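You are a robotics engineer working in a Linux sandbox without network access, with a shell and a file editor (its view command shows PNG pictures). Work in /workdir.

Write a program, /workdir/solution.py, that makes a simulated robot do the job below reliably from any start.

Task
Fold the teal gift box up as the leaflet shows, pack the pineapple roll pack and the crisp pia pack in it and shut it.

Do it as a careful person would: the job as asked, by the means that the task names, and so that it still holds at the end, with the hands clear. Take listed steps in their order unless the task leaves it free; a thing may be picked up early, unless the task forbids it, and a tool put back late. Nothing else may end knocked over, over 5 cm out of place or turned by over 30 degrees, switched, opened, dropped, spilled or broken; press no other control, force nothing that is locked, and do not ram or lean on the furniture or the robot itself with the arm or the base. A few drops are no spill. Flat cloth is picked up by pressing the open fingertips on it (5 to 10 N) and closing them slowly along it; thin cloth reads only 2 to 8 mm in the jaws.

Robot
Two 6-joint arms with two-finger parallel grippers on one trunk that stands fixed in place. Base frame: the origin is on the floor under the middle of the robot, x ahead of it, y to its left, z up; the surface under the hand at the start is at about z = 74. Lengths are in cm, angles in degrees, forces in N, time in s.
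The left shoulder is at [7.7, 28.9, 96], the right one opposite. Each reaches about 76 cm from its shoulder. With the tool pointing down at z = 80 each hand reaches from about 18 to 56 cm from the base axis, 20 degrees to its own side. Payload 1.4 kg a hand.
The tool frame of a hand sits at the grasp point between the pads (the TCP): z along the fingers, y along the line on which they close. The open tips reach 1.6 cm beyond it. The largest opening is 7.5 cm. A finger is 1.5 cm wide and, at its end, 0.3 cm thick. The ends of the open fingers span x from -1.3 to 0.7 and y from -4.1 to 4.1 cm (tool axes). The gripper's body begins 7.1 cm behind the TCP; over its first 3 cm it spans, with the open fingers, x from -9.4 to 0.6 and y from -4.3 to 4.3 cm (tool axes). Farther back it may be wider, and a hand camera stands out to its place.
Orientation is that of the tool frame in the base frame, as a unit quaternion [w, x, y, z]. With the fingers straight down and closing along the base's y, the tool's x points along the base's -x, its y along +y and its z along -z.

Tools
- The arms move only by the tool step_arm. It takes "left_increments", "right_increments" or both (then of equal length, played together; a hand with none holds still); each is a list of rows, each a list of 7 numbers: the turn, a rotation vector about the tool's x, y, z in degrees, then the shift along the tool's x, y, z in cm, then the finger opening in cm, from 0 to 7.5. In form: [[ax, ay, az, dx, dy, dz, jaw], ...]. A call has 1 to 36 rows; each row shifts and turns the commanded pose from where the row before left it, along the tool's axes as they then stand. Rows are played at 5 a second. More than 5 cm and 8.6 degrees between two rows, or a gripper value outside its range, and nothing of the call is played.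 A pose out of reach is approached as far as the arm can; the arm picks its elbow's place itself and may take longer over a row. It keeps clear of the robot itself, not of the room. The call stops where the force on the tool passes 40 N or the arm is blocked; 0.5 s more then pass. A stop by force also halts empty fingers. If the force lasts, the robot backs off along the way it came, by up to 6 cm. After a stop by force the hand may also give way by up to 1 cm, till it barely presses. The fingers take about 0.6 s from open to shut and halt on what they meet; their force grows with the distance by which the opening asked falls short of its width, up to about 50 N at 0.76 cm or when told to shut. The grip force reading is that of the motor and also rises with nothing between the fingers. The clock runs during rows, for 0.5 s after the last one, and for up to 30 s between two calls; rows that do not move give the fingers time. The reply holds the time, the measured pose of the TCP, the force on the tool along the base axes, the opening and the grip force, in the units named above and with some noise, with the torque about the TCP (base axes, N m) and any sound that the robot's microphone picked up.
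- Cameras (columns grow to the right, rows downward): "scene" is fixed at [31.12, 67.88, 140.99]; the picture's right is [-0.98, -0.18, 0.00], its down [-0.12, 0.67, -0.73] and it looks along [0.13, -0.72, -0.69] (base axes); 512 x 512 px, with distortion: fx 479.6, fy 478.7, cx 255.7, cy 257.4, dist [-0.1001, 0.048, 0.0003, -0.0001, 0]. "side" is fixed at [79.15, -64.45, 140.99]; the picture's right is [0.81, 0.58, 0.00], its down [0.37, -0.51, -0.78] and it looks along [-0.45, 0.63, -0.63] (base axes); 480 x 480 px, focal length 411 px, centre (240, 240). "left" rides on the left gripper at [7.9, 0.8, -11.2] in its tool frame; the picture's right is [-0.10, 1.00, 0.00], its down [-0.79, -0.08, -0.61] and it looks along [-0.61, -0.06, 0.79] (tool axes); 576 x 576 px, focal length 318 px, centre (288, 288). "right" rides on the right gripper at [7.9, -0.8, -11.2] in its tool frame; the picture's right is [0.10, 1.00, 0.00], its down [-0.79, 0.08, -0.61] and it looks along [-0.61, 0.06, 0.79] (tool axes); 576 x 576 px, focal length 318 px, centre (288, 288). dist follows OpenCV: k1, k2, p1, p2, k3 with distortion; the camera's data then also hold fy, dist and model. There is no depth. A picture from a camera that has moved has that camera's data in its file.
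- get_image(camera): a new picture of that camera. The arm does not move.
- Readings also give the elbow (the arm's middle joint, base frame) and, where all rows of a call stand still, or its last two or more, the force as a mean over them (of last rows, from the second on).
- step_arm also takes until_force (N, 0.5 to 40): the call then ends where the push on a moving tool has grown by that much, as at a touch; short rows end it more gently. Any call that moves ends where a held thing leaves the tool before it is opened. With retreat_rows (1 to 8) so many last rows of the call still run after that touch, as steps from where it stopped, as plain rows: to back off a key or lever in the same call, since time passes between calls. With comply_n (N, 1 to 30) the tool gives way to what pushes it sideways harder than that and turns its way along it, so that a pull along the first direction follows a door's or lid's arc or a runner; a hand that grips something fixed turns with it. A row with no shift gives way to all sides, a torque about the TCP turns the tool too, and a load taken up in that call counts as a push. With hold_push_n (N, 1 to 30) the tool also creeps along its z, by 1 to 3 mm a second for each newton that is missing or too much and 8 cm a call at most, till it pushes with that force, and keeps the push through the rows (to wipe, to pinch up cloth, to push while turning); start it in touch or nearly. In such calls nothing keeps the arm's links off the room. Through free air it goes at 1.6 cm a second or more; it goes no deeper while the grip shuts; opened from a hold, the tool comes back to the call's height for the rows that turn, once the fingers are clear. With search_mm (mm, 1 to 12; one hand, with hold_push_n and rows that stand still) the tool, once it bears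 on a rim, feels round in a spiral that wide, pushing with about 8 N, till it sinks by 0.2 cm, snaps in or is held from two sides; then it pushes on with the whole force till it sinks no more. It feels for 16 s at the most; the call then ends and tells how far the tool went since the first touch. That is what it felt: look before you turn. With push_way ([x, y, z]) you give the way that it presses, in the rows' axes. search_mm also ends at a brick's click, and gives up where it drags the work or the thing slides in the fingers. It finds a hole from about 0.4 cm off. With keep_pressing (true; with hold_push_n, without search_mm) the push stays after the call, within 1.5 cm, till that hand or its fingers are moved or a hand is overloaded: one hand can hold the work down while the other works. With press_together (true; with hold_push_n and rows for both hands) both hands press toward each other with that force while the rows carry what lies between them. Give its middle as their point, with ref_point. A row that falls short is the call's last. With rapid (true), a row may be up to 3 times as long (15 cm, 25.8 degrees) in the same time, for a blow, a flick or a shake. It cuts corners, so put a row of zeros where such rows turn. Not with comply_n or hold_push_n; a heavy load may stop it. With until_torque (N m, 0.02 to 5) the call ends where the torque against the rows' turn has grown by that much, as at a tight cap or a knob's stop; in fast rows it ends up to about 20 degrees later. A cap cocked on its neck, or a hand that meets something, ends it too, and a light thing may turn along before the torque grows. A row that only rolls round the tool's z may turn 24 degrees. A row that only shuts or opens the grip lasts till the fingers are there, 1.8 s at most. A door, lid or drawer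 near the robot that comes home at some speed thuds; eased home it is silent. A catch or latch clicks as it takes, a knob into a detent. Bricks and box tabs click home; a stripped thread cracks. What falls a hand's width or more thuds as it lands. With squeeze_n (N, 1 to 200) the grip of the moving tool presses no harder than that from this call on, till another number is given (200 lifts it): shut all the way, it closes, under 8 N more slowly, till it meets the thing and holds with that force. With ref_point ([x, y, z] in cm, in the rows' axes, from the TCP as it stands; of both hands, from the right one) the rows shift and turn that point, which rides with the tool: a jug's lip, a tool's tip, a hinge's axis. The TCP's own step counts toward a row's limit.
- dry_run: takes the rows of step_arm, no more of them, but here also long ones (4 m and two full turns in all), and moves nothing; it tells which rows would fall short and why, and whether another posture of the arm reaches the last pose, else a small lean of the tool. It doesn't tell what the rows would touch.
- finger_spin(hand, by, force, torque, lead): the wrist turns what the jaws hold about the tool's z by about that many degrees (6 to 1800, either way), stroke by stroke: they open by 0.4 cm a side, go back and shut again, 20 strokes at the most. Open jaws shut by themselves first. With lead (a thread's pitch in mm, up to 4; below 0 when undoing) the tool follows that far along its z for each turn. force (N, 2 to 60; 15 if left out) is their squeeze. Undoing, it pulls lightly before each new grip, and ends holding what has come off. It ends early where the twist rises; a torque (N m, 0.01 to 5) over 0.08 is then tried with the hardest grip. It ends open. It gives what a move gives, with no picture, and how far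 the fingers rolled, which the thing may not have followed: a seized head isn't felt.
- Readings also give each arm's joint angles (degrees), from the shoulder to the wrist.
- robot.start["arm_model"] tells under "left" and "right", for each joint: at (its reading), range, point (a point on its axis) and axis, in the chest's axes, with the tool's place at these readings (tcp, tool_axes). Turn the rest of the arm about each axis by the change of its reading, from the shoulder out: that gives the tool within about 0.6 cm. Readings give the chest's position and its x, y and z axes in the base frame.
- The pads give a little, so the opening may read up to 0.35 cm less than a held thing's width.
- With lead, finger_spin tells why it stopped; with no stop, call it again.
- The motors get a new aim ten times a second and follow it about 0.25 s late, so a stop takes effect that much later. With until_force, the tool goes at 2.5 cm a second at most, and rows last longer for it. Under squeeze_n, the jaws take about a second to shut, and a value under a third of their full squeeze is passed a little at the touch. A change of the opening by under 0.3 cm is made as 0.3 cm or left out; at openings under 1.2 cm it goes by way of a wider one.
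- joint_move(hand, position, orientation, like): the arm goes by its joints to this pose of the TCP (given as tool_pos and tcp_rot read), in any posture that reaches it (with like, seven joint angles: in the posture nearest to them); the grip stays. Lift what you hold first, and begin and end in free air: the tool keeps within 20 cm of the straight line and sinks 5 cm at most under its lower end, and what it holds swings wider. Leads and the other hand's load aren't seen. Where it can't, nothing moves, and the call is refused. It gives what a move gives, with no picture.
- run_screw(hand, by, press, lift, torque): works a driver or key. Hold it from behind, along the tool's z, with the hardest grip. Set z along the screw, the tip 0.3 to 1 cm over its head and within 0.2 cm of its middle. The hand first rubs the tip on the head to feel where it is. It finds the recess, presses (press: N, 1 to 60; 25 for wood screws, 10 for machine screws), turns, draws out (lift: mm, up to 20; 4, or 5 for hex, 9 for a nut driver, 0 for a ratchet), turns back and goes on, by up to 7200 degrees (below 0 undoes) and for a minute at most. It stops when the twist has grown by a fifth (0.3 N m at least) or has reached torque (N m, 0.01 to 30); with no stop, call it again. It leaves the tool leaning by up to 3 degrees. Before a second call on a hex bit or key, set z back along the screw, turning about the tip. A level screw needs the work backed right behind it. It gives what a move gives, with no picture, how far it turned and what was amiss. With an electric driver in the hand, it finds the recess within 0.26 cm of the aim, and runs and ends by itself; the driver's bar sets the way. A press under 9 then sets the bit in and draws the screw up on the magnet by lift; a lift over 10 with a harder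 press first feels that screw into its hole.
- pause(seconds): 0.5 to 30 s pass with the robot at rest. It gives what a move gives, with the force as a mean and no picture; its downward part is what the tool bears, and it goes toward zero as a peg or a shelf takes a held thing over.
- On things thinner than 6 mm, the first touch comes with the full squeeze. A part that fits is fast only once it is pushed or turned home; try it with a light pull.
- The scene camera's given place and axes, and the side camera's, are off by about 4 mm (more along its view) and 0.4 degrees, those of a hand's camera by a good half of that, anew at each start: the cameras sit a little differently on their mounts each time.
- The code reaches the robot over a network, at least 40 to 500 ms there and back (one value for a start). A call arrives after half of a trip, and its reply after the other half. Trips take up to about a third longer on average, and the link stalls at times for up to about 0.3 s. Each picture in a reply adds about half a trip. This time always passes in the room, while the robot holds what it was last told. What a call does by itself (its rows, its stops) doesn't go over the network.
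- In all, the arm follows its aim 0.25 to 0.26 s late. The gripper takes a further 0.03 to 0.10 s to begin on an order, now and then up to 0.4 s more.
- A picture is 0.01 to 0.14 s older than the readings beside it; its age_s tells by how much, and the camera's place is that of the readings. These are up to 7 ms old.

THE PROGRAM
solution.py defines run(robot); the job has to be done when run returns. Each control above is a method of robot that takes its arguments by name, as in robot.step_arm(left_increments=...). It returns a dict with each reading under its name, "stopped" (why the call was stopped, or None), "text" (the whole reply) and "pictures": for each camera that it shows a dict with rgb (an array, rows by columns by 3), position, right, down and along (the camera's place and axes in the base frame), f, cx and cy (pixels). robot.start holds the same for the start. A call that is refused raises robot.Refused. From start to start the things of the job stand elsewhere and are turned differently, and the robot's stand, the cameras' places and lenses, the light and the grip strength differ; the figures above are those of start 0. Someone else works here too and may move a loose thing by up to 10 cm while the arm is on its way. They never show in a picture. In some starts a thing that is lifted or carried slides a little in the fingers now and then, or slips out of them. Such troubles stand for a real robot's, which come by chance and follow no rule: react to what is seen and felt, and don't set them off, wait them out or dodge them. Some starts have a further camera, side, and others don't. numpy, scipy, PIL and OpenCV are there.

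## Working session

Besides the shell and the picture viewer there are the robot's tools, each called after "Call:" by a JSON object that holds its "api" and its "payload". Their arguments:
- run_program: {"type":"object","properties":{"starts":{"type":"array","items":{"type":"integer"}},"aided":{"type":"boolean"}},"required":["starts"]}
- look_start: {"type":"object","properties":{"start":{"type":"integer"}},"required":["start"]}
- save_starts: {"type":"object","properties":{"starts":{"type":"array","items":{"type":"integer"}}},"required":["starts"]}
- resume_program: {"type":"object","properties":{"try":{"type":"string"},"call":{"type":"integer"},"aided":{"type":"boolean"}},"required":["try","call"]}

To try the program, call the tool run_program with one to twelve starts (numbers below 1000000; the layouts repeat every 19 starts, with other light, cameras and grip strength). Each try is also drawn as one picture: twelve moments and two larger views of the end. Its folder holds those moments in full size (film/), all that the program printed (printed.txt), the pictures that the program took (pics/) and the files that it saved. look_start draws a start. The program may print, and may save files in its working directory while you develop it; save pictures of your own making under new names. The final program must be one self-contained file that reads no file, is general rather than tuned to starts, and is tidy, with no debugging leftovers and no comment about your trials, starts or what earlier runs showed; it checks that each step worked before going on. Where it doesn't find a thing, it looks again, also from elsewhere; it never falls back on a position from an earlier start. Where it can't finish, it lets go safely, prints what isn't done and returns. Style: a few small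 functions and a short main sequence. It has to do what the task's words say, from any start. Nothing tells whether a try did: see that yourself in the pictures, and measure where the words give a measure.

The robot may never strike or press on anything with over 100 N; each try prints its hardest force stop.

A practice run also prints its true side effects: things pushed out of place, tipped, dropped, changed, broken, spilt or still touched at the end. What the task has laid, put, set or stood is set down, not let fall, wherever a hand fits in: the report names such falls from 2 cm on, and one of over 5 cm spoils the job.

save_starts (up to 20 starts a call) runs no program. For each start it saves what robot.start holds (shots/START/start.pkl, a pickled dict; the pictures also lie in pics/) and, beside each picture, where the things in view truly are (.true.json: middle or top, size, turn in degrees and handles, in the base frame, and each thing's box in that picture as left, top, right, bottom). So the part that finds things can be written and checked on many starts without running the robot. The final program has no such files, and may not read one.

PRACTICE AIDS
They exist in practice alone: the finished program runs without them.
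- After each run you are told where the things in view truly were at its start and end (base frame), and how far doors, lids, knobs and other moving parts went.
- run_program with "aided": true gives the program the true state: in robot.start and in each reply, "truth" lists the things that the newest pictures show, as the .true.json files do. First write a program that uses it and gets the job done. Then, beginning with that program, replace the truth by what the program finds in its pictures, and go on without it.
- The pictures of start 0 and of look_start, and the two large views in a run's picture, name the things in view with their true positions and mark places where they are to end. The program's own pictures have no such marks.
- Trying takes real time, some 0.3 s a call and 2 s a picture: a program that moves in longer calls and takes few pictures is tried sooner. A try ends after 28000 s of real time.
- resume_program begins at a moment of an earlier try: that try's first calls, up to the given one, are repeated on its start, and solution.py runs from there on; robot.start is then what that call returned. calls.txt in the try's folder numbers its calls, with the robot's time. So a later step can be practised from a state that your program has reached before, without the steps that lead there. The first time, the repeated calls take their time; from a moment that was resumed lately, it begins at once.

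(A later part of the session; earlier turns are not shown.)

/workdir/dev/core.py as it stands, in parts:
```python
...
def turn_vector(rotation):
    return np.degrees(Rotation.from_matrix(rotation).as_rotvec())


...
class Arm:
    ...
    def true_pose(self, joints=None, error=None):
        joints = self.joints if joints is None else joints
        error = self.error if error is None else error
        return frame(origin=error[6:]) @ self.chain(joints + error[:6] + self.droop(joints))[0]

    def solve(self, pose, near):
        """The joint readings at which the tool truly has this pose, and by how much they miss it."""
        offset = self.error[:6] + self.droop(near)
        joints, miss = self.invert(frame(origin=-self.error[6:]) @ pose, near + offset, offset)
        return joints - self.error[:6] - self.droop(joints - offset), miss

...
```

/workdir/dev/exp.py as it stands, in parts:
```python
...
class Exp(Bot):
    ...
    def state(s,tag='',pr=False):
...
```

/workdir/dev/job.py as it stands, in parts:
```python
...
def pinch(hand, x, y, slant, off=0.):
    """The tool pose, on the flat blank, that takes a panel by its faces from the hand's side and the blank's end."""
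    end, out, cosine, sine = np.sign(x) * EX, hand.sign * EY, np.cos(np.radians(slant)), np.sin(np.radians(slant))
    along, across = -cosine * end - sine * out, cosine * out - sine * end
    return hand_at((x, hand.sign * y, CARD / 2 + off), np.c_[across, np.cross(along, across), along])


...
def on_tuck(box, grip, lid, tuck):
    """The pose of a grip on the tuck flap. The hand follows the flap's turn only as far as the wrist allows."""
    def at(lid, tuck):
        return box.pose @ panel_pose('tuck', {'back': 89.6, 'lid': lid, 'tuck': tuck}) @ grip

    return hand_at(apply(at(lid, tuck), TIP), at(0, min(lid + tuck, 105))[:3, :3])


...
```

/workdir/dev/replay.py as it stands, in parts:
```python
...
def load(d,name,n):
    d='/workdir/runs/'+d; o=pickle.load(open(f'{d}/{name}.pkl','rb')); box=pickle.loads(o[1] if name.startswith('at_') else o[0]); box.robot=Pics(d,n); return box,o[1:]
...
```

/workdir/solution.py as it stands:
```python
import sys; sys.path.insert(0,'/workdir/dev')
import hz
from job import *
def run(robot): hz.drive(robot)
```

```bash
cd /workdir && cat dev/lc; echo; cat dev/ll; echo; cat dev/lg; echo; cat dev/harness; echo; cat dev/hz.py; dev/lc 126 27 | cut -c1-220
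```

```text
#!/bin/bash
# dev/lc RUN [STARTS]: looks of the closing
r=$1; shift; for d in $(if [ $# = 0 ]; then ls -d /workdir/runs/${r}_*; else for s in $@; do echo /workdir/runs/${r}_start$s; done; fi); do echo "--- ${d##*/}"; sed -n '/== close_box/,$p' $d/log.txt | grep -E '^(#|==|!)' | sed -E 's/ (L|R)(T|I|W)=[^ ]*//g; s/ [a-z_]*>/ /; s/:[0-9]+ \[ */ [/; s/ q[01]\.[0-9]*//; s/ d\[[^]]*\]//; s/ +/ /g' | cut -c1-150; done

#!/bin/bash
# dev/ll RUN START FROM TO: calls
awk -v a=$3 -v b=$4 '{n=$1; if($1=="!") n=$2; sub(/^#/,"",n); if(n ~ /^[0-9]+$/) c=n+0; if(c>=a&&c<=b) print}' /workdir/runs/$1_start$2/log.txt | sed -E 's/\[ +/[/g; s/ +\]/]/g; s/ +/ /g; s/ [a-z_<]*>/ /; s/\.( |\])/\1/g; s/-0( |\])/0\1/g; s/^ ([0-9]+) [0-9.]+ /\1 /' | cut -c1-210

#!/bin/bash
# dev/lg RUN [from-step]: looks and stops of all starts of a run
for d in /workdir/runs/$1_start*; do echo "--- ${d##*_}"; sed -n "/^== ${2:-survey}/,\$p" $d/log.txt | grep -E '^[#!=]' | grep -vE "${3:-survey:}" | sed -E 's/ after call / @/; s/\[ +/[/g; s/ +/ /g; s/^(#[0-9]+) [a-z_<>]*>/\1 /' | cut -c1-190; done

#!/bin/bash
# usage: dev/harness "args to hz.drive after robot"
cat > /workdir/solution.py <<EOT
import sys; sys.path.insert(0,'/workdir/dev')
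import hz
from job import *
def run(robot): hz.drive(robot${1:+,$1})
EOT
cat /workdir/solution.py

"""dev harness: logs every call and look, saves states for resuming"""
import sys,glob,pickle,os,traceback,time; sys.path.insert(0,'/workdir/dev')
import job
from job import *
np.set_printoptions(precision=2,suppress=True,linewidth=220)
SHORT={'front':'F','back':'B','left front ear':'LFe','right front ear':'RFe','left back ear':'LBe','right back ear':'RBe','left outer':'LO','left top':'LT','left inner':'LI','right outer':'RO','right top':'RT','right inner':'RI','lid':'lid','left wing':'LW','right wing':'RW','tuck':'tk'}
def short(n):
    n=n[14:].replace('wall top','top').replace(' wall','').replace('lid wing','wing').replace(' flap',''); return SHORT.get(n)
def caller():
    S=[f for f in traceback.extract_stack() if f.filename.endswith(('job.py','solution.py')) and f.name not in('run','insist','<lambda>','<dictcomp>','<genexpr>')]
    return '>'.join(f.name for f in S[-2:])+(f':{S[-1].lineno}' if S else '')
class Spy:
    def __init__(s,robot): s._r=robot; s.start=robot.start; s.Refused=robot.Refused; s.n=0; s.box=None; s.ang={}; s.shown={}; s.tb=None; s.packs={}; s.out=open('log.txt','a'); s.clock=0; s.take(robot.start)
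    def take(s,r):
        for t in r.get('truth') or []:
            n=t['name']
            if n=='teal gift box': s.tb=np.array([*t['centre'][:2],(t['yaw']+270)%360-180,t['tilt']]); s.fresh=True
            elif 'pack' in n: s.packs[n[:5]]=np.array([*t['centre'],t['yaw'],t['tilt']])
            elif short(n): s.ang[short(n)]=t['now']
    def log(s,*a): print(*a,file=s.out,flush=True)
    def __getattr__(s,n):
        f=getattr(s._r,n)
        def g(**k):
            s.n+=1
            try: r=f(**k)
            except s.Refused as e: s.log(f'! #{s.n} REFUSED {caller()} {str(e)[:300]}'); s.n-=1; raise
            s.take(r); s.clock=r.get('clock',s.clock)
            if n=='step_arm':
                o=[]
                for side,H in s.box.hands.items():
                    H.read(r)
                    if side+'_increments' in k: pickle.dump((s.n,side,caller(),H.aim,H.joints,H.drag,H.trim,H.push,np.array(k[side+'_increments'])),open('kin.pkl','ab'))
                    if side+'_increments' in k: o.append(f"{side[0].upper()} at {apply(np.linalg.inv(s.box.pose),H.tip()).round(1)} err {(H.tip()-apply(H.goal,TIP)).round(1)} w {H.width:.2f}/{H.squeeze:.0f} F {np.round(r[side+'_contact_force'])} gap {gap(H.sent,H.reading)[0]:.1f}")
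                s.log(f'  {s.n} {s.clock} {caller()}',*o,*[l for l in r['text'].split('\n') if l.startswith('heard')])
                if r['stopped'] or 'short' in r['text']: s.log(f'! #{s.n} {caller()}',r['stopped'],[l[:300] for l in r['text'].split('\n') if 'short' in l])
                if DEEP and any(d in caller() for d in DEEP): s.peek()
            return r
        return g
    def peek(s):
        s.ang={}; s.get_image(camera='side' if 'side' in s.box.cameras else 'scene'); s.log('      true',s.tb,' '.join(f'{k}={s.ang[k]:.0f}' for k in SHORT.values() if k in s.ang and abs(s.ang[k]-s.shown.get(k,0))>1)); s.shown.update({k:v for k,v in s.ang.items() if abs(v-s.shown.get(k,0))>1})
DEEP=()
def dump(box):
    keep=box.robot,box.views; box.views=[]
    for o in (box,*box.hands.values()): o.robot=None
    b=pickle.dumps(box); box.views=keep[1]
    for o in (box,*box.hands.values()): o.robot=keep[0]
    return b
_look=Box.look
def look(box,*a,**k):
    s=box.robot; s.ang={}; s.fresh=False; pickle.dump((dump(box),a,{n:(list(v) if n=='cameras' else v) for n,v in k.items()}),open(f'pre{s.n+1}.pkl','wb')); n=s.n+1; _look(box,*a,**k)
    ev=np.hstack([v.covered(box.rims(box.state)) for v in box.views]); F=box.folds; o=[]
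    for name,sh in SHORT.items():
        t=s.ang.get(sh)
        if name in box.fixed and abs((t or F[name])-F[name])<4: continue
        if abs(F[name])>3.5 or abs(t or 0)>3.5: o.append(f"{sh}={F[name]:.0f}"+('?' if box.spread(name)>5 else '')+('' if t is None else f'/{t:.0f}' if abs(t-F[name])>2.5 else '.'))
    s.log(f"#{n} {caller()} {box.state[:3].round(1)} d{(box.state[:3]-s.tb[:3]).round(1) if s.fresh else ''}"+(f' tilt {s.tb[3]}' if s.fresh and s.tb[3]>1 else '')+f" q{ev.sum()/(abs(ev).sum()+1e-9):.2f}",*o)
Box.look=look
def wrap(name):
    f=getattr(job,name)
    def g(views,colour,*a,**k):
        p=f(views,colour,*a,**k); s=SPY[0]
        s.log(f'#{s.n} {caller()} {name} {colour}',None if p is None else np.r_[p[:3,3],np.degrees(np.arctan2(p[1,0],p[0,0]))].round(1),'true',s.packs.get('pinea' if colour=='yellow' else 'crisp')); return p
    setattr(job,name,g)
wrap('find_pack'); wrap('fit_pack'); SPY=[None]
def drive(robot,steps=None,parent=None,first=None,deep=(),at=None):
    """parent: run number; resumes at the step named first"""
    global DEEP; DEEP=deep
    s=SPY[0]=Spy(robot); steps=steps or [f for f,_ in job.STEPS]; start=os.getcwd().split('_')[-1]
    if parent:
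        d=f'/workdir/runs/{parent}_{start}/'
        s.n,b=(at-1,pickle.load(open(d+f'pre{at}.pkl','rb'))[0]) if at else pickle.load(open(d+f'at_{first}.pkl','rb')); box=pickle.loads(b)
        for o in (box,*box.hands.values()): o.robot=s
        L,R=box.hands.values(); L.other,R.other=R,L
        for H in L,R: H.__dict__.setdefault('levelled',0.); H.clicks=0; H.astray=False
        box.__dict__.setdefault('fixed',set()); box.__dict__.setdefault('filled',False)
        names=[f.__name__ for f in steps]; steps=steps[names.index(first) if first in names else 0:]
    else: L=Hand(s,'left'); box=Box(s,[L,L.other])
    s.box=box
    for f in steps:
        pickle.dump((s.n,dump(box)),open(f'at_{f.__name__}.pkl','wb')); s.log(f'== {f.__name__} after call {s.n} t={s.clock}')
        try: f(box,*box.hands.values())
        except Trouble as e: print('STOP in',f.__name__,str(e)[:200]); s.log('== STOP',e); return
    pickle.dump((s.n,dump(box)),open('at_end.pkl','wb')); s.log(f'== end after call {s.n} t={s.clock}')
--- 126_start27
== close_box after call 634 t=929.4
#635 catch_tuck [41.7 0.2 0.8]
! #640 hold_tuck:547 None ['right hand out of reach, approached as far as the arm can: row 8 (row 8: joint 5 at its end (1 is at the shoulder); short 
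! #644 back_off:72 None ['right hand out of reach, approached as far as the arm can: row 1 (row 1: joint 4 at its end (1 is at the shoulder); short by
! #645 back_off:72 None ['right hand out of reach, approached as far as the arm can: row 1 (row 1: joint 4 at its end (1 is at the shoulder); short by
#648 close_box [41.7 0.2 0.6]
#652 catch_tuck [41.7 0.2 0.6]
! #657 hold_tuck:547 None ['right hand out of reach, approached as far as the arm can: row 8 (row 8: joint 5 at its end (1 is at the shoulder); short 
! #661 back_off:72 None ['right hand out of reach, approached as far as the arm can: row 1 (row 1: joint 4 at its end (1 is at the shoulder); short by
! #662 back_off:72 None ['right hand out of reach, approached as far as the arm can: row 1 (row 1: joint 4 at its end (1 is at the shoulder); short by
#665 close_box [41.7 0.2 0.7]
#669 catch_tuck [41.7 0.2 0.7]
! #674 hold_tuck:547 None ['right hand out of reach, approached as far as the arm can: row 8 (row 8: joint 5 at its end (1 is at the shoulder); short 
! #678 back_off:72 None ['right hand out of reach, approached as far as the arm can: row 1 (row 1: joint 4 at its end (1 is at the shoulder); short by
! #679 back_off:72 None ['right hand out of reach, approached as far as the arm can: row 1 (row 1: joint 4 at its end (1 is at the shoulder); short by
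#682 close_box [41.7 0.2 0.7]
== STOP could not shut the lid
```

```bash
cd /workdir && for s in 27 29 35; do grep -E '^! ' runs/126_start$s/log.txt | head -2 | cut -c1-400; done; cat > /tmp/k.py <<'E'
import pickle,sys,numpy as np
np.set_printoptions(precision=1,suppress=True,linewidth=200)
for s in sys.argv[2:]:
    f=open(f'/workdir/runs/{sys.argv[1]}_start{s}/kin.pkl','rb'); print('---',s); k=0
    while True:
        try: n,side,c,aim,j,drag,trim,push,rows=pickle.load(f)
        except EOFError: break
        if 'bend_tuck' in c and k<12: print(n,side,c.split('>')[-1],aim,j,len(rows)); k+=1
E
dev/py /tmp/k.py 126 27 29 35 23 25 | cut -c1-170
```

```text
! #69 take_pack>grip_gently:134 stopped in row 2 (left hand): the held thing left the tool; the commanded pose is now the measured one []
! #497 roll_side>let_slip:380 None ["left hand out of reach, approached as far as the arm can: row 1 (row 1: the arm can't take that pose from this posture; short by 0.0 cm and 4.0 degrees)"]
! #169 carry>slide:293 None ["left hand out of reach, approached as far as the arm can: row 1 (row 1: the arm can't take that pose from this posture; short by 0.0 cm and 3.0 degrees)"]
! #515 take_pack>grip_gently:134 stopped in row 2 (left hand): the held thing left the tool; the commanded pose is now the measured one []
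! #74 take_pack>grip_gently:134 stopped in row 2 (left hand): the held thing left the tool; the commanded pose is now the measured one []
! #597 bend_tuck>hold_tuck:547 None ['right hand out of reach, approached as far as the arm can: row 5 (row 5: joint 5 at its end (1 is at the shoulder); short by 0.7 cm and 3.0 degrees)']
--- 27
639 right hold_tuck:545 [   2.5   48.3   68.6   85.     5.  -113. ] [   3.    46.4   71.    80.2    5.4 -108.9] 17
640 right hold_tuck:547 [  9.8  41.8 112.4 -85.   10.5  18.8] [   4.5   47.2   73.    72.6    5.3 -101.1] 30
656 right hold_tuck:545 [   2.4   48.1   68.9   85.     5.  -113.3] [   2.7   47.4   69.8   83.9    5.3 -112.4] 16
657 right hold_tuck:547 [  9.8  41.6 112.7 -85.   10.6  18.6] [   4.3   47.5   72.4   74.7    5.  -103.1] 30
673 right hold_tuck:545 [   2.4   48.1   68.9   85.     5.  -113.5] [   2.7   47.3   70.    83.6    5.3 -111.2] 16
674 right hold_tuck:547 [  9.8  41.6 112.7 -85.   10.5  18.4] [   4.3   49.2   69.2   80.6    5.  -107.9] 30
--- 29
618 right hold_tuck:545 [  3.9  31.7 115.9 -52.8   5.  -11.3] [   3.6   42.9   78.9   69.2    5.  -106.7] 28
634 right hold_tuck:545 [  3.8  31.4 116.  -51.8   5.  -12.2] [   3.5   42.8   78.3   71.9    5.  -109.5] 27
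650 right hold_tuck:545 [  3.8  31.5 116.2 -52.9   5.  -11.3] [   3.6   42.9   78.6   70.8    5.  -108.5] 27
--- 35
596 right hold_tuck:545 [   2.5   47.4   70.7   85.     5.  -113.3] [   3.    47.    70.5   84.1    5.5 -111. ] 17
597 right hold_tuck:547 [ 10.1  40.2 114.9 -85.   12.1  18.8] [   3.8   45.5   75.2   71.9    5.1 -100.6] 30
613 right hold_tuck:545 [   2.5   47.3   71.    85.     5.  -113.6] [   2.7   46.7   71.    85.     5.4 -113.2] 16
614 right hold_tuck:547 [ 10.1  40.  115.2 -85.   12.1  18.6] [   3.6   47.5   72.3   79.5    5.  -107.4] 30
630 right hold_tuck:545 [   2.5   47.2   71.1   85.     5.  -113.9] [   2.8   46.7   71.5   85.     5.4 -113.6] 16
631 right hold_tuck:547 [ 10.1  40.  115.2 -85.   12.1  18.3] [   3.7   47.4   72.9   79.1    5.2 -107.3] 31
--- 23
596 right hold_tuck:545 [  5.2  29.7  92.3  36.9  18.1 -69.2] [  5.4  29.3  92.4  36.7  18.2 -69.1] 15
597 right hold_tuck:547 [ 13.1  28.7  97.   14.1  22.5 -49.2] [ 13.4  28.9  97.4  13.8  22.5 -49. ] 6
598 right hold_tuck:548 [ 13.1  28.7  97.   14.1  22.5 -49.2] [ 13.1  28.9  96.3  14.3  22.6 -48.6] 2
600 right hold_tuck:550 [ 13.1  28.8  97.1  13.9  22.5 -49.2] [ 13.1  29.   96.4  14.4  22.8 -48.2] 5
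605 right bend_tuck:586 [  17.8   40.6  141.1  -85.    34.  -109.9] [  18.3   40.4  140.4  -85.    32.  -109.4] 23
606 right bend_tuck:587 [  17.8   40.6  141.1  -85.    34.  -109.9] [  17.9   40.1  141.3  -85.    32.3 -110.6] 2
--- 25
576 right hold_tuck:545 [  4.2  35.7  84.1  47.6  12.6 -72.6] [  4.5  35.   85.9  45.5  13.2 -71.5] 16
577 right hold_tuck:546 [  4.2  35.7  84.1  47.6  12.6 -72.6] [  3.9  35.4  83.7  49.   12.9 -73.7] 2
578 right hold_tuck:547 [ 12.   31.9  94.2  13.8  16.4 -44.5] [ 12.2  32.6  93.4  14.6  16.  -45. ] 8
579 right hold_tuck:548 [ 12.   31.9  94.2  13.8  16.4 -44.5] [ 11.9  31.7  94.2  13.5  17.  -44.1] 2
581 right hold_tuck:550 [ 12.   32.   94.3  13.6  16.4 -44.5] [ 11.9  31.8  95.   12.3  17.2 -43.2] 5
586 right bend_tuck:586 [  15.3   42.8  137.2  -85.    25.7 -104.1] [  15.9   42.5  137.1  -85.    24.3 -103.3] 23
587 right bend_tuck:587 [  15.3   42.8  137.2  -85.    25.7 -104.1] [  15.3   42.4  137.7  -85.    24.4 -104.6] 2
```

```bash
cd /workdir && cat dev/fk.py; cat dev/fake.py | head -60; cat dev/geo.py; cat dev/model.py
```

```text
"""dev/py dev/fk.py [layouts]: runs job.STEPS on a kinematic stand-in with random arm errors"""
import sys,pickle,glob,json,traceback
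from geo import between
import job,sight
from job import *
np.set_printoptions(precision=1,suppress=True,linewidth=220)
def caller(): return next((f'{f.name}:{f.lineno}' for f in traceback.extract_stack()[::-1] if f.filename.endswith('job.py') and not f.name.startswith('<')),'')
class Fake:
    Refused=RuntimeError
    def __init__(s,n,seed):
        s.start=pickle.load(open(f'/workdir/shots/{n}/start.pkl','rb')); s.T={t['name']:t for f in glob.glob(f'/workdir/shots/{n}/pics/*.true.json') for t in json.load(open(f))['things']}
        L=Hand(s,'left'); s.H=dict(left=L,right=L.other); s.cmd={k:H.sent for k,H in s.H.items()}; s.q={k:H.joints for k,H in s.H.items()}; s.w={}; s.clock=0; rng=np.random.default_rng(seed); s.held=None; s.squeeze=200
        s.packs={c:place(*s.T[m]['centre'][:2],s.T[m]['yaw']) for c,m in PACKS.items()}
        for H in s.H.values():
            e=np.r_[np.clip(rng.normal(size=6),-2,2)*[.7,.2,.4,3.2,1.6,2],0,0,0]; H.error=e; e[6:]=H.reading[:3,3]-H.true_pose()[:3,3]+rng.normal(size=3)*.3; H.rebase()
    def warn(s,k,v): s.w.setdefault(caller()+' '+k,round(float(v),1))
    def pause(s,seconds): s.clock+=seconds
    def step_arm(s,**kw):
        r={'stopped':None,'text':'heard: click, click'}; s.squeeze=kw.get('squeeze_n',s.squeeze); N=0
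        for k,H in s.H.items():
            rows=kw.get(k+'_increments',[]); N=max(N,len(rows))
            for i,row in enumerate(rows):
                assert 0<=row[6]<=7.5
                s.cmd[k]=s.cmd[k]@frame(turn(row[:3],1),row[3:6]); s.q[k],m=H.invert(s.cmd[k],s.q[k]); cam=apply(s.cmd[k],(7.9,0,-11.2)); j5=H.chain(s.q[k])[2][3]
                if m>1: s.warn(k[0]+' MISS J%d'%(np.minimum(s.q[k]-H.low,H.high-s.q[k]).argmin()+1),m)
                if cam[0]<19 and cam[2]<88 and abs(cam[1])<45: s.warn(k[0]+' CAM',cam[0])
                if j5[0]<19.5 and j5[1]*H.sign<33: s.warn(k[0]+' WRIST',j5[0])
            if rows and (gap(H.true_pose(H.aim),H.goal)[0]>.25 or gap(H.true_pose(H.aim),H.goal)[1]>5) and 'survey' not in caller(): s.warn(k[0]+' off %.1f'%gap(H.true_pose(H.aim),H.goal)[0],gap(H.true_pose(H.aim),H.goal)[1])
            if rows and H.true_pose(H.aim)[2,3]<90 and apply(H.true_pose(H.aim),(8.7,0,-12.2))[2]<75.5: s.warn(k[0]+' camlow',apply(H.true_pose(H.aim),(8.7,0,-12.2))[2]-74)
            T=H.chain(H.aim)[0]; x,y,z,w=Rotation.from_matrix(T[:3,:3]).as_quat(); width=H.jaw
            if H.jaw<5.2:
                near=[c for c,p in s.packs.items() if s.held==(k,c) or np.linalg.norm(p[:3,3]-H.true_pose(H.aim)[:3,3])<3.5]; width=max(.2,H.jaw) if s.squeeze>9 else 6
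                if near and H.jaw>3: s.held=k,near[0]; width=5; s.packs[near[0]]=place(*apply(H.true_pose(H.aim),TIP)[:2]+(1.4,0),0)
            elif s.held and s.held[0]==k: s.held=None
            r.update({k+'_tool_pos':T[:3,3],k+'_tcp_rot':[w,x,y,z],k+'_joint angles':np.insert(H.aim,2,0),k+'_width':width,k+'_gripper_force':3})
        L,R=s.H.values()
        if gap(L.goal,R.goal)[0]<22:
            d=between(L.goal,L.jaw,R.goal,R.jaw)
            if d<2: s.warn('hands',d)
        s.clock+=.2*N+.8; return r
def look(box,expected=None,**k):
    box.robot.clock+=2
    for n,v in (expected or {}).items(): box.doubt(n,1,26 if n=='front' and v<26 else 100 if (n,v)==('tuck',90) else v)
Box.measure=lambda *a:None; Hand.level=lambda *a:None; Box.look=look; Box.photograph=lambda *a:None; Box.fits=lambda b:True; Box.search=lambda *a:None; Box.calibrate_hands=lambda *a,**k:None
def insist(box,task,done,action,*hands,tries=4):
    for _ in range(2):
        if done(): return
        action(box,*hands)
    if not done(): print('  not done:',task)
job.insist=insist
def one(n,seed):
    F=Fake(n,seed); box=Box(F,F.H.values()); t=F.T['teal gift box']; job.find_pack=lambda v,c,*a,**k:F.packs[c]; job.fit_pack=lambda v,c,p,*a,**k:p; job.finger_mount=lambda v,m:m
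    def search(*a): box.state[:3]=*t['centre'][:2],t['yaw']+90
    box.search=search; box.view=lambda *a:type('V',(),{'camera':''})
    for f,_ in job.STEPS:
        try: f(box,*F.H.values())
        except Trouble as e: print('  STOP',[f'{t.name}:{t.lineno}' for t in traceback.extract_tb(e.__traceback__) if t.filename.endswith('job.py')][-1],e); break
    print(n,f't={F.clock:.0f}','dq4',[round(float(H.error[3])) for H in F.H.values()],F.w,flush=True)
if __name__=='__main__':
    from multiprocessing import Pool
    Pool(2).starmap(one,[(n%19,n) for n in (map(int,sys.argv[1:]) if len(sys.argv)>1 else range(19))])
"""dev/py dev/fake.py RUN CALL : runs solution.py on a kinematic stand-in, reports reach / trunk / hand-hand trouble"""
import sys,os,glob,pickle,runpy,io,contextlib; sys.path.insert(0,'/workdir/dev')
from geo import *
import collections
class Fake:
    Refused=RuntimeError
    def __init__(s,run=None,call=None):
        s.A={k:Arm(ST,k,ST['arm_model'][k]) for k in('left','right')}; s.T={k:a.sent for k,a in s.A.items()}; s.jaw=dict(left=7.5,right=7.5); s.clock=0; s.n=0; s.truth=None
        s.true=dict(s.T); s.hands=None; s.warn=collections.OrderedDict()
        if run:
            st=pickle.load(open(glob.glob(f'/workdir/runs/{run}*/state.pkl')[0],'rb')); s.clock=next(k for k in st if st[k]['n']==call); v=st[s.clock]; s.n=call
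            for k,a in s.A.items(): s.T[k]=v[k]['sent']; a.joints=v[k]['aim']; s.jaw[k]=v[k]['jaw']
        s.start=s.reply(); s.start['arm_model']=ST['arm_model']
    def reply(s):
        r={'clock':s.clock,'stopped':None,'text':'','chest position':ST['chest position'],'truth':None}
        for k,a in s.A.items():
            H=s.hands and s.hands[k]; q=H.aim if H else a.joints; T=a.chain(q)[0]; x,y,z,w=Rotation.from_matrix(T[:3,:3]).as_quat(); s.true[k]=T
            r.update({k+'_tool_pos':T[:3,3],k+'_tcp_rot':[w,x,y,z],k+'_joint angles':np.insert(q,2,0),k+'_width':s.jaw[k],k+'_contact_force':[0,0,0],k+'_wrist_torque':[0,0,0],k+'_gripper_force':0})
        return r
    def step_arm(s,**kw):
        import gc,core
        s.hands=s.hands or {o.side:o for o in gc.get_objects() if isinstance(o,core.Hand)}; s.n+=1; w={}
        for k,a in s.A.items():
            sg=1 if k=='left' else -1; rows=kw.get(k+'_increments',[])
            for i,row in enumerate(rows):
                s.T[k]=s.T[k]@frame(turn(row[:3],1),row[3:6]); s.jaw[k]=row[6]; a.joints,m=a.invert(s.T[k],a.joints); cam=apply(s.T[k],(7.9,.8*sg,-11.2)); j5=a.chain(a.joints)[2][3]
                if m>.2: w[k+' MISS '+str(a.joints.round())[:0]]=round(m,1); print(a.joints,file=sys.stderr) if i==len(rows)-1 else 0
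                if cam[0]<19.3 and cam[2]<88.5: w[k+' CAM']=round(cam[0],1)
                if j5[0]<19.5 and j5[1]*sg<33: w[k+' WRIST']=round(j5[0],1)
                if i%3==0 or i==len(rows)-1:
                    o='left' if k=='right' else 'right'; P={k:s.T[k],o:s.true[o]}
                    if gap(*P.values())[0]<25:
                        d=between(P['left'],s.jaw['left'],P['right'],s.jaw['right'])
                        if d<3: w['hands']=min(round(d,1),w.get('hands',9))
            s.clock+=len(rows)*.1
        r=s.reply(); s.clock+=.5
        for k in s.A:
            d,an=gap(s.T[k],s.true[k])
            if k+'_increments' in kw and (d>8.5 or an>17): w[k+' gap']=round(d,1)
        if w: print('  call',s.n,{k:float(v) for k,v in w.items()},file=sys.stderr)
        return r
    def pause(s,seconds): s.n+=1; s.clock+=seconds; return s.reply()
    PACKS=[{'name':'pineapple roll pack','centre':[44.4,27,74.9],'yaw':-43,'tilt':0},{'name':'crisp pia pack','centre':[38.5,-33,74.9],'yaw':35,'tilt':0}]
    def get_image(s,camera): s.n+=1; return {'pictures':{camera:ST['pictures'][camera]},'truth':s.PACKS}
if __name__=='__main__':
    os.makedirs('/tmp/fake',exist_ok=True); os.chdir('/tmp/fake'); f=Fake(*([sys.argv[1],int(sys.argv[2])] if len(sys.argv)>2 else []))
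    with contextlib.redirect_stdout(io.StringIO()): runpy.run_path('/workdir/solution.py')['run'](f)
    print('ok',f.n)
"""offline checks: hand cloud, clearances, drawings, fake robot"""
import sys,pickle; sys.path.insert(0,'/workdir/dev')
from model import *
np.set_printoptions(precision=1,suppress=True,linewidth=200)
def boxpts(lo,hi,d=.6):
    g=np.stack(np.meshgrid(*[np.linspace(a,b,max(2,int((b-a)/d)+1)) for a,b in zip(lo,hi)]),-1).reshape(-1,3); return g[((g==lo)|(g==hi)).any(1)]
def cloud(jaw,sign=1):
    C={}; F=[]
    for z in np.arange(1.6,-7.2,-.3):
        lo=np.interp(z,[-5.3,-3.3,-2,-.3,1.6],[-9.4,-6,-4,-2,-.3]); t=np.interp(z,[-7,1.6],[1.9,.3])
        for x in np.linspace(lo,.55,int((.55-lo)/.4)+2):
            for y in (0,t): F+=[(x,jaw/2+y,z),(x,-jaw/2-y,z)]
    F=np.array(F); C['tip']=F[F[:,2]>0]; C['finger']=F[F[:,2]<=0]
    C['body']=boxpts((-10,-4.3,-10.2),(.6,4.3,-7.1))
    C['motor']=np.array([(-4.7+3.3*np.cos(a),3.3*np.sin(a),z) for a in np.arange(0,6.28,.25) for z in np.arange(-24,-10,.7)])
    c=np.array([7.9,.8*sign,-11.2]); C['cam']=np.r_[c+np.array([.8,0,-1])+boxpts((-1.3,)*3,(1.3,)*3),np.linspace((-1.5,0,-15),c+(.8,0,-1),20)]
    return C
def dist_panel(name,folds,P):
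    Q=apply(np.linalg.inv(panel_pose(name,folds)),P); poly=np.array(PANELS[name][3],np.float32)
    a=poly[None]; b=np.roll(poly,-1,0)[None]; q=Q[:,None,:2]; t=np.clip(((q-a)*(b-a)).sum(2)/((b-a)**2).sum(2),0,1); d=np.linalg.norm(a+t[...,None]*(b-a)-q,axis=2).min(1)
    cr=((a[...,1]>q[...,1])!=(b[...,1]>q[...,1]))&(q[...,0]<(b-a)[...,0]*(q-a)[...,1]/((b-a)[...,1]+1e-9)+a[...,0]); d[cr.sum(1)%2==1]=0
    return np.hypot(d,Q[:,2]-.15)-.15
def clear(T,jaw,sign,folds,lim=1.):
    """T: hand in box frame"""
    out=[]
    for part,P in cloud(jaw,sign).items():
        P=apply(T,P)
        if P[:,2].min()<lim and part not in('tip','finger'): out.append(f'{part}/table {P[:,2].min():.1f}')
        for n in PANELS:
            if part in('tip','finger') and np.allclose(panel_pose(n,folds),np.eye(4)): continue
            d=dist_panel(n,folds,P).min()
            if d<lim: out.append(f'{part}/{n} {d:.1f}')
    return ', '.join(out)
def between(Ta,ja,Tb,jb):
    from scipy.spatial import cKDTree
    return cKDTree(apply(Ta,np.vstack(list(cloud(ja,1).values())))).query(apply(Tb,np.vstack(list(cloud(jb,-1).values()))))[0].min()
ST=pickle.load(open('/workdir/shots/0/start.pkl','rb'))
ARM={s:Arm(ST,k) for s,k in((1,'left'),(-1,'right'))}
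def reach(T,sign,push=(0,0,0)):
    """T in world"""
    A=ARM[sign]; q,m=A.invert(T,A.joints); q,m=A.invert(T,q); A.aim=q; A.push=np.array(push,float); O=A.order(); q2,m2=A.invert(O,q)
    cam=apply(O,(7.9,.8*sign,-11.2)); j5=A.chain(q2)[2][3]; marg=np.minimum(q2-A.low,A.high-q2)
    s=f'J{marg.argmin()+1} {marg.min():.0f}'+(f' MISS {max(m,m2):.1f}' if max(m,m2)>.2 else '')+(f' CAM {cam[0]:.1f}' if cam[0]<19.3 and cam[2]<88.5 else '')+(f' WRIST {j5[0]:.1f}' if j5[0]<19.5 and j5[1]*sign<33 else '')
    return s+(' gap %.1f'%gap(O,T)[0] if np.any(push) else '')
def draw(scenes,S=300,k=7.5):
    rows=[]
    for folds,hands in scenes:
        ims=[]
        for u,v,o in((EX,EZ,(0,10)),(-EY,EZ,(0,10)),(EX,EY,(0,0))):
            im=np.full((S,S,3),255,np.uint8); px=lambda P:np.c_[S/2+k*(P@u-o[0]),S/2-k*(P@v-o[1])].astype(np.int32)
            for T,jaw,sign in hands:
                for x,y in px(apply(T,np.vstack(list(cloud(jaw,sign).values())))): cv2.circle(im,(int(x),int(y)),1,(255,170,120) if sign>0 else (130,130,255),-1)
            for n,(_,_,_,poly) in PANELS.items(): cv2.polylines(im,[px(apply(panel_pose(n,folds),np.c_[poly,[.15]*len(poly)]))],True,(0,110,0),1,cv2.LINE_AA)
            ims.append(im)
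        rows.append(np.vstack(ims))
    cv2.imwrite('/tmp/a.png',np.hstack(rows))
def tube(a,b,r,d=.9):
    a,b=np.array(a,float),np.array(b,float); n=np.linalg.norm(b-a); z=(b-a)/n; x=np.cross(z,EX if abs(z[0])<.9 else EY); x/=np.linalg.norm(x); y=np.cross(z,x)
    A=np.arange(0,6.28,d/r); ring=np.outer(np.cos(A),x)+np.outer(np.sin(A),y)
    return np.vstack([a+t*z+r*ring for t in np.linspace(0,n,int(n/d)+2)]+[e+k*r*ring for e in (a,b) for k in (.3,.65)])
def links(A,q):
    T,ax,pv=A.chain(q); c=pv[5]+ax[5]*((pv[4]-pv[5])@ax[5]); o=pv[4]-c; o/=np.linalg.norm(o)
    return {'housing':tube(c+3*o,c+9.7*o,3.6),'wrist':tube(pv[3]-4*ax[3],pv[3]+4*ax[3],3.7),'forearm':tube(pv[3],pv[2]+5*EZ,3.7,1.5)}
def clear_all(box,T,jaw,sign,folds,lim=1.,skip=('tip',)):
    """T in world"""
    A=ARM[sign]; q=A.invert(T,A.invert(T,A.joints)[0])[0]; inv=np.linalg.inv(box); out=[]
    C={k:apply(inv@T,P) for k,P in cloud(jaw,sign).items()}; C.update({k:apply(inv,P) for k,P in links(A,q).items()})
    for part,P in C.items():
        if part in skip: continue
        if P[:,2].min()<lim and part not in('tip','finger'): out.append(f'{part}/table {P[:,2].min():.1f}')
        for n in PANELS:
            if part in('tip','finger') and np.allclose(panel_pose(n,folds),np.eye(4)): continue
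            d=dist_panel(n,folds,P).min()
            if d<lim: out.append(f'{part}/{n} {d:.1f}')
    return ', '.join(out+[reach(T,sign)])
TRAY={'back':89,'lid':1,'front':88,'left wing':14,'right wing':3,**{f'{s} {p}':a for s in('left','right') for p,a in(('front ear',90),('back ear',90),('outer',90),('top',82),('inner',97))}}
from core import *

CARD = .3


def mirrored(half):
    return half + [(x, -y) for x, y in half[::-1]]


def blank_panels():
    """Each panel of the flat blank: its parent, its crease (a point and an axis) and its outline."""
    ear = [(6.15, 8), (6.15, 13.4), (10, 13.4), (11.55, 10.7), (11.65, 8)]
    panels = {
        'base': (None, (0, 0), EX, mirrored([(-5.85, 8.25), (5.85, 8.25)])),
        'front': ('base', (-5.85, 0), EY, mirrored([(-10.85, .3), (-11.3, .9), (-11.85, 1), (-11.85, 8), (-5.85, 8)])),
        'back': ('base', (5.85, 0), -EY, mirrored([(5.85, 8), (11.95, 8)])),
        'lid': ('back', (11.95, 0), -EY, mirrored([(11.95, 7.2), (23.4, 7.2)])),
        'tuck': ('lid', (23.4, 0), -EY, mirrored([(23.4, 6.7), (26.8, 6.7), (27.9, 6.4), (28.55, 5.6), (28.8, 4.7)]))}
    for side, sign in ('left', 1), ('right', -1):
        for name, parent, outline in (
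                ('front ear', 'front', [(-x, y) for x, y in ear[::-1]]),
                ('back ear', 'back', ear),
                ('wing', 'lid', [(12, 7.2), (12.6, 8.8), (13.5, 10), (15, 11.3), (16.8, 12.35), (20.6, 12.35), (22.7, 7.2)]),
                ('outer', 'base', [(-5.85, 8.25), (-5.85, 14.35), (5.85, 14.35), (5.85, 8.25)]),
                ('top', f'{side} outer', [(-5.6, 14.35), (-5.6, 15.1), (5.6, 15.1), (5.6, 14.35)]),
                ('inner', f'{side} top', [(-5.4, 15.1), (-5.25, 20.9), (5.25, 20.9), (5.4, 15.1)])):
            outline = [(x, sign * y) for x, y in outline][::sign]
            panels[f'{side} {name}'] = (parent, outline[0], sign * EX, outline)
    return panels


PANELS = blank_panels()


def panel_pose(name, folds):
    """Where a panel of the flat blank goes in the box's frame when the creases stand at these angles."""
    parent, point, axis, _ = PANELS[name]
    if parent is None:
        return np.eye(4)
    pivot, rotation = np.array([*point, CARD / 2]), turn(axis, folds.get(name, 0))
    return panel_pose(parent, folds) @ frame(rotation, pivot - rotation @ pivot)
```

```bash
cd /workdir && cat > /tmp/k.py <<'E'
import pickle,sys; sys.path.insert(0,'/workdir/dev')
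from job import *
np.set_printoptions(precision=0,suppress=True,linewidth=200)
for s in 23,25,27,29,30,31,35:
    n,b=pickle.load(open(f'/workdir/runs/126_start{s}/at_close_box.pkl','rb')); box=pickle.loads(b); H=box.hands['right']
    print('---',s,n,np.round(box.state[:3],1).tolist(),'lid',round(box['lid']),'tuck',round(box['tuck']),'err',np.round(H.error[:6],1).tolist())
    lid=1+box['lid']/3; way=np.linspace((box['lid'], box['tuck']), (lid, 105 - lid), 11)
    for sl in 74,80,86,90:
        g=pinch(H,26.2,4.8,sl); q=H.solve(on_tuck(box,g,*way[0]),H.aim)[0]; q=H.solve(on_tuck(box,g,*way[0]),q)[0]; Q=[];E=[]
        for w in way:
            T=on_tuck(box,g,*w); q,m=H.solve(T,q); Q.append(q); E.append(turn_vector(T[:3,:3].T@H.true_pose(q)[:3,:3]))
        print(sl,Q[0],Q[-1],E[0],E[5],E[-1])
E
dev/py /tmp/k.py; dev/lc 126 30;  dev/lc 126 23 25 31
```

```text
--- 23 591 [41.8, 0.3, -1.8] lid -2 tuck 5 err [-0.3, -0.1, -0.3, -2.0, -0.7, 1.6]
74 [ 13.  28.  97.  14.  23. -49.] [  18.   40.  142.  -85.   34. -110.] [-0.  0.  0.] [ 0. -0.  0.] [-6. -3.  0.]
80 [ 12.  29. 104.  -4.  18. -39.] [  16.   42.  139.  -85.   27. -110.] [-0.  0.  0.] [-0. -0.  0.] [-4. -2.  0.]
86 [ 11.  31. 110. -32.  14. -21.] [  14.   44.  135.  -85.   20. -109.] [-0.  0.  0.] [-0.  0.  0.] [-2. -1.  0.]
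90 [ 10.  36. 113. -57.  13.  -4.] [  13.   46.  133.  -85.   15. -108.] [-0.  0.  0.] [-0.  0.  0.] [-0. -0.  0.]
--- 25 571 [41.5, 0.7, 1.4] lid -2 tuck 3 err [0.2, 0.0, -0.2, -1.9, -0.2, -3.6]
74 [ 13.  32.  90.  24.  20. -50.] [  16.   41.  139.  -85.   30. -104.] [-0.  0.  0.] [ 0. -0.  0.] [-6. -3.  0.]
80 [ 12.  32.  97.   7.  15. -40.] [  15.   43.  136.  -85.   23. -104.] [-0.  0.  0.] [ 0. -0.  0.] [-3. -2.  0.]
86 [ 11.  33. 105. -24.  11. -20.] [  13.   45.  132.  -85.   16. -102.] [-0.  0.  0.] [-0.  0.  0.] [-1. -1.  0.]
90 [ 10.  38. 109. -55.   9.   3.] [  12.   47.  129.  -85.   11. -101.] [-0.  0.  0.] [-0.  0.  0.] [-0. -0.  0.]
--- 27 634 [41.7, 0.2, 0.8] lid -1 tuck 2 err [-0.3, 0.1, -0.3, 1.1, 0.0, -0.3]
74 [ 13.  30.  93.  20.  20. -53.] [  17.   38.  142.  -85.   29. -110.] [-0.  0.  0.] [ 0. -0.  0.] [-7. -4.  0.]
80 [ 12.  30. 100.   3.  15. -43.] [  15.   41.  139.  -85.   22. -110.] [-0.  0.  0.] [ 0. -0.  0.] [-4. -2.  0.]
86 [ 11.  31. 108. -28.  10. -22.] [  13.   43.  135.  -85.   15. -109.] [-0.  0.  0.] [-0.  0.  0.] [-2. -1.  0.]
90 [ 10.  36. 112. -59.   9.  -0.] [  12.   44.  132.  -85.   11. -108.] [-0.  0.  0.] [-0.  0.  0.] [-1. -0.  0.]
--- 29 613 [42.2, 1.0, -1.0] lid -1 tuck 3 err [-0.9, 0.2, -0.1, 2.6, -2.0, 2.1]
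74 [ 15.  27.  99.   9.  24. -48.] [  20.   36.  143.  -85.   35. -113.] [-0.  0.  0.] [ 0. -0.  0.] [-8. -4.  0.]
80 [ 14.  27. 105. -10.  19. -38.] [  18.   39.  140.  -85.   28. -113.] [-0.  0.  0.] [ 0. -0.  0.] [-5. -3.  0.]
86 [ 13.  30. 112. -38.  15. -20.] [  16.   41.  137.  -85.   21. -113.] [-0.  0.  0.] [-0.  0.  0.] [-3. -1.  0.]
90 [ 12.  34. 115. -62.  14.  -3.] [  15.   42.  134.  -85.   17. -112.] [-0. -0.  0.] [-0.  0.  0.] [-1. -1.  0.]
--- 30 640 [42.7, 0.1, -1.4] lid -2 tuck 4 err [-0.3, 0.4, -0.1, 1.5, 0.4, -0.9]
74 [ 12.  28.  96.  12.  21. -49.] [  17.   38.  142.  -85.   31. -109.] [-0.  0.  0.] [ 0. -0.  0.] [-7. -4.  0.]
80 [ 11.  28. 103.  -5.  16. -39.] [  15.   40.  139.  -85.   24. -109.] [-0.  0.  0.] [ 0. -0.  0.] [-5. -2.  0.]
86 [ 10.  31. 110. -34.  12. -20.] [  13.   42.  135.  -85.   17. -109.] [-0.  0.  0.] [-0.  0.  0.] [-2. -1.  0.]
90 [ 10.  35. 113. -61.  10.  -1.] [  12.   44.  133.  -85.   13. -108.] [-0. -0.  0.] [-0.  0.  0.] [-1. -0.  0.]
--- 31 646 [41.0, -0.1, 0.5] lid -2 tuck 3 err [0.6, -0.1, -0.2, 1.3, 1.9, -1.5]
74 [ 11.  26. 100.  18.  18. -53.] [  15.   36.  147.  -85.   27. -111.] [-0.  0.  0.] [ 0. -0.  0.] [-8. -4.  0.]
80 [ 10.  26. 106.   1.  12. -43.] [  13.   38.  144.  -85.   19. -111.] [-0.  0.  0.] [ 0. -0.  0.] [-5. -3.  0.]
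86 [  9.  27. 114. -29.   8. -23.] [  11.   40.  140.  -85.   13. -110.] [ 0. -0.  0.] [-0.  0.  0.] [-3. -1.  0.]
90 [  8.  33. 118. -62.   7.   0.] [  10.   42.  138.  -85.    8. -109.] [-0.  0.  0.] [-0.  0.  0.] [-1. -0.  0.]
--- 35 591 [42.0, -0.0, -0.6] lid -1 tuck 1 err [-0.6, 0.1, 0.0, 1.8, -0.4, -1.5]
74 [ 13.  28.  96.  15.  21. -48.] [  17.   37.  143.  -85.   31. -109.] [-0.  0.  0.] [ 0. -0.  0.] [-8. -4.  0.]
80 [ 12.  28. 103.  -3.  16. -38.] [  15.   39.  140.  -85.   24. -110.] [-0.  0.  0.] [ 0. -0.  0.] [-5. -3.  0.]
86 [ 11.  30. 111. -33.  12. -18.] [  14.   42.  137.  -85.   17. -109.] [-0.  0.  0.] [-0.  0.  0.] [-3. -1.  0.]
90 [ 10.  35. 114. -62.  11.   2.] [  13.   43.  134.  -85.   13. -108.] [-0. -0.  0.] [-0.  0.  0.] [-1. -0.  0.]
--- 126_start30
== close_box after call 640 t=1025.4
#641 catch_tuck [42.7 0.1 -1.4] tk=4/0
#650 hold_tuck [42.8 0.2 -1.9] tk=4/2
#666 guide_tuck [44.1 -0.9 2.7] lid=19/16 tk=109.
#673 guide_tuck [43.8 -1.1 2.7] lid=25/22 tk=113/125
#680 back_up [43.2 -1.3 2.2] lid=25/22 tk=113/125
#687 guide_tuck [43.1 -1.2 2. ] lid=46/42 tk=115/125
#694 guide_tuck [43.3 -1.2 2.3] lid=67/61 tk=117?/123
#704 close_box [42.2 -1.3 1.5] lid=37/34 tk=75.
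#708 catch_tuck [42.2 -1.3 1.5] lid=37/34 tk=75.
#718 back_up [42.1 -1.1 0.3] lid=38/41 tk=75/87
#725 guide_tuck [42.3 -1.1 -0.5] lid=58/51 tk=117.
#731 guide_tuck [42.4 -1.1 -0.7] lid=68/64 tk=114?/121
#741 close_box [41. -1. -3.7] lid=39/37 tk=75.
#745 catch_tuck [41. -1. -3.7] lid=39/37 tk=75.
#755 back_up [40.9 -0.9 -4.2] lid=42. tk=75/84
#763 guide_tuck [41.3 -1. -6.8] lid=60/55 tk=115?/118
#769 guide_tuck [41.4 -1.1 -8.4] lid=69/65 tk=115?/119
#775 shut_lid [41.4 -1.1 -9.1] lid=76. tk=95?/101
#785 shut_lid [41.5 -1.3 -9.5] lid=107/91 tk=84/88
== end after call 788 t=1307.6
--- 126_start23
== close_box after call 591 t=1141.7
#592 catch_tuck [41.8 0.3 -1.7] tk=4/0
#601 hold_tuck [42.1 0.3 -1.7] tk=5.
#616 guide_tuck [42.6 -0.7 2.6] lid=15. tk=112.
#623 guide_tuck [42.3 -0.9 2.2] lid=24. tk=119?/123
#630 back_up [41.8 -1.2 2.2] lid=25. tk=119/123
#637 guide_tuck [41.8 -1.2 1.9] lid=48/41 tk=118?/126
#644 guide_tuck [42.1 -1.3 2.6] lid=64/62 tk=119?/122
#649 shut_lid [42.2 -1.4 2.1] lid=73. tk=102?.
#659 shut_lid [42.2 -1.3 2. ] lid=106/91 tk=90?.
== end after call 662 t=1312.2
--- 126_start25
== close_box after call 571 t=888.6
#572 catch_tuck [41.5 0.7 1.4]
#582 hold_tuck [41.7 0.7 0.8]
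#598 guide_tuck [42.8 0. 3.3] lid=14. tk=111.
#605 guide_tuck [42.1 -0.3 3.1] lid=23. tk=124.
#611 back_up [41.4 -0.4 2.9] lid=23. tk=124.
#618 guide_tuck [41.2 -0.5 2.9] lid=48/43 tk=115/126
#625 guide_tuck [41. -0.2 3.4] lid=67. tk=114/122
#630 shut_lid [41.1 -0.3 3.5] lid=75. tk=96?/100
#640 shut_lid [41.1 -0.4 3.5] lid=106/91 tk=90?.
== end after call 643 t=1031.9
--- 126_start31
== close_box after call 646 t=1094.7
#647 catch_tuck [41. -0.1 0.5]
#657 hold_tuck [41.1 -0.1 0.5]
#674 guide_tuck [41.7 -0.8 4.7] lid=11. tk=113.
#680 guide_tuck [41.9 -1.1 4.6] lid=29. tk=115.
#686 back_up [41.8 -1.2 4.1] lid=30. tk=115.
#692 guide_tuck [42. -1.5 4.3] lid=51/48 tk=113/116
#697 guide_tuck [42.1 -1.5 3.6] lid=67. tk=111?/116
#702 shut_lid [42.2 -1.6 3.5] lid=73. tk=87/101
#712 shut_lid [42.2 -1.8 3.2] lid=103?/91 tk=90?.
== end after call 715 t=1245.5
```

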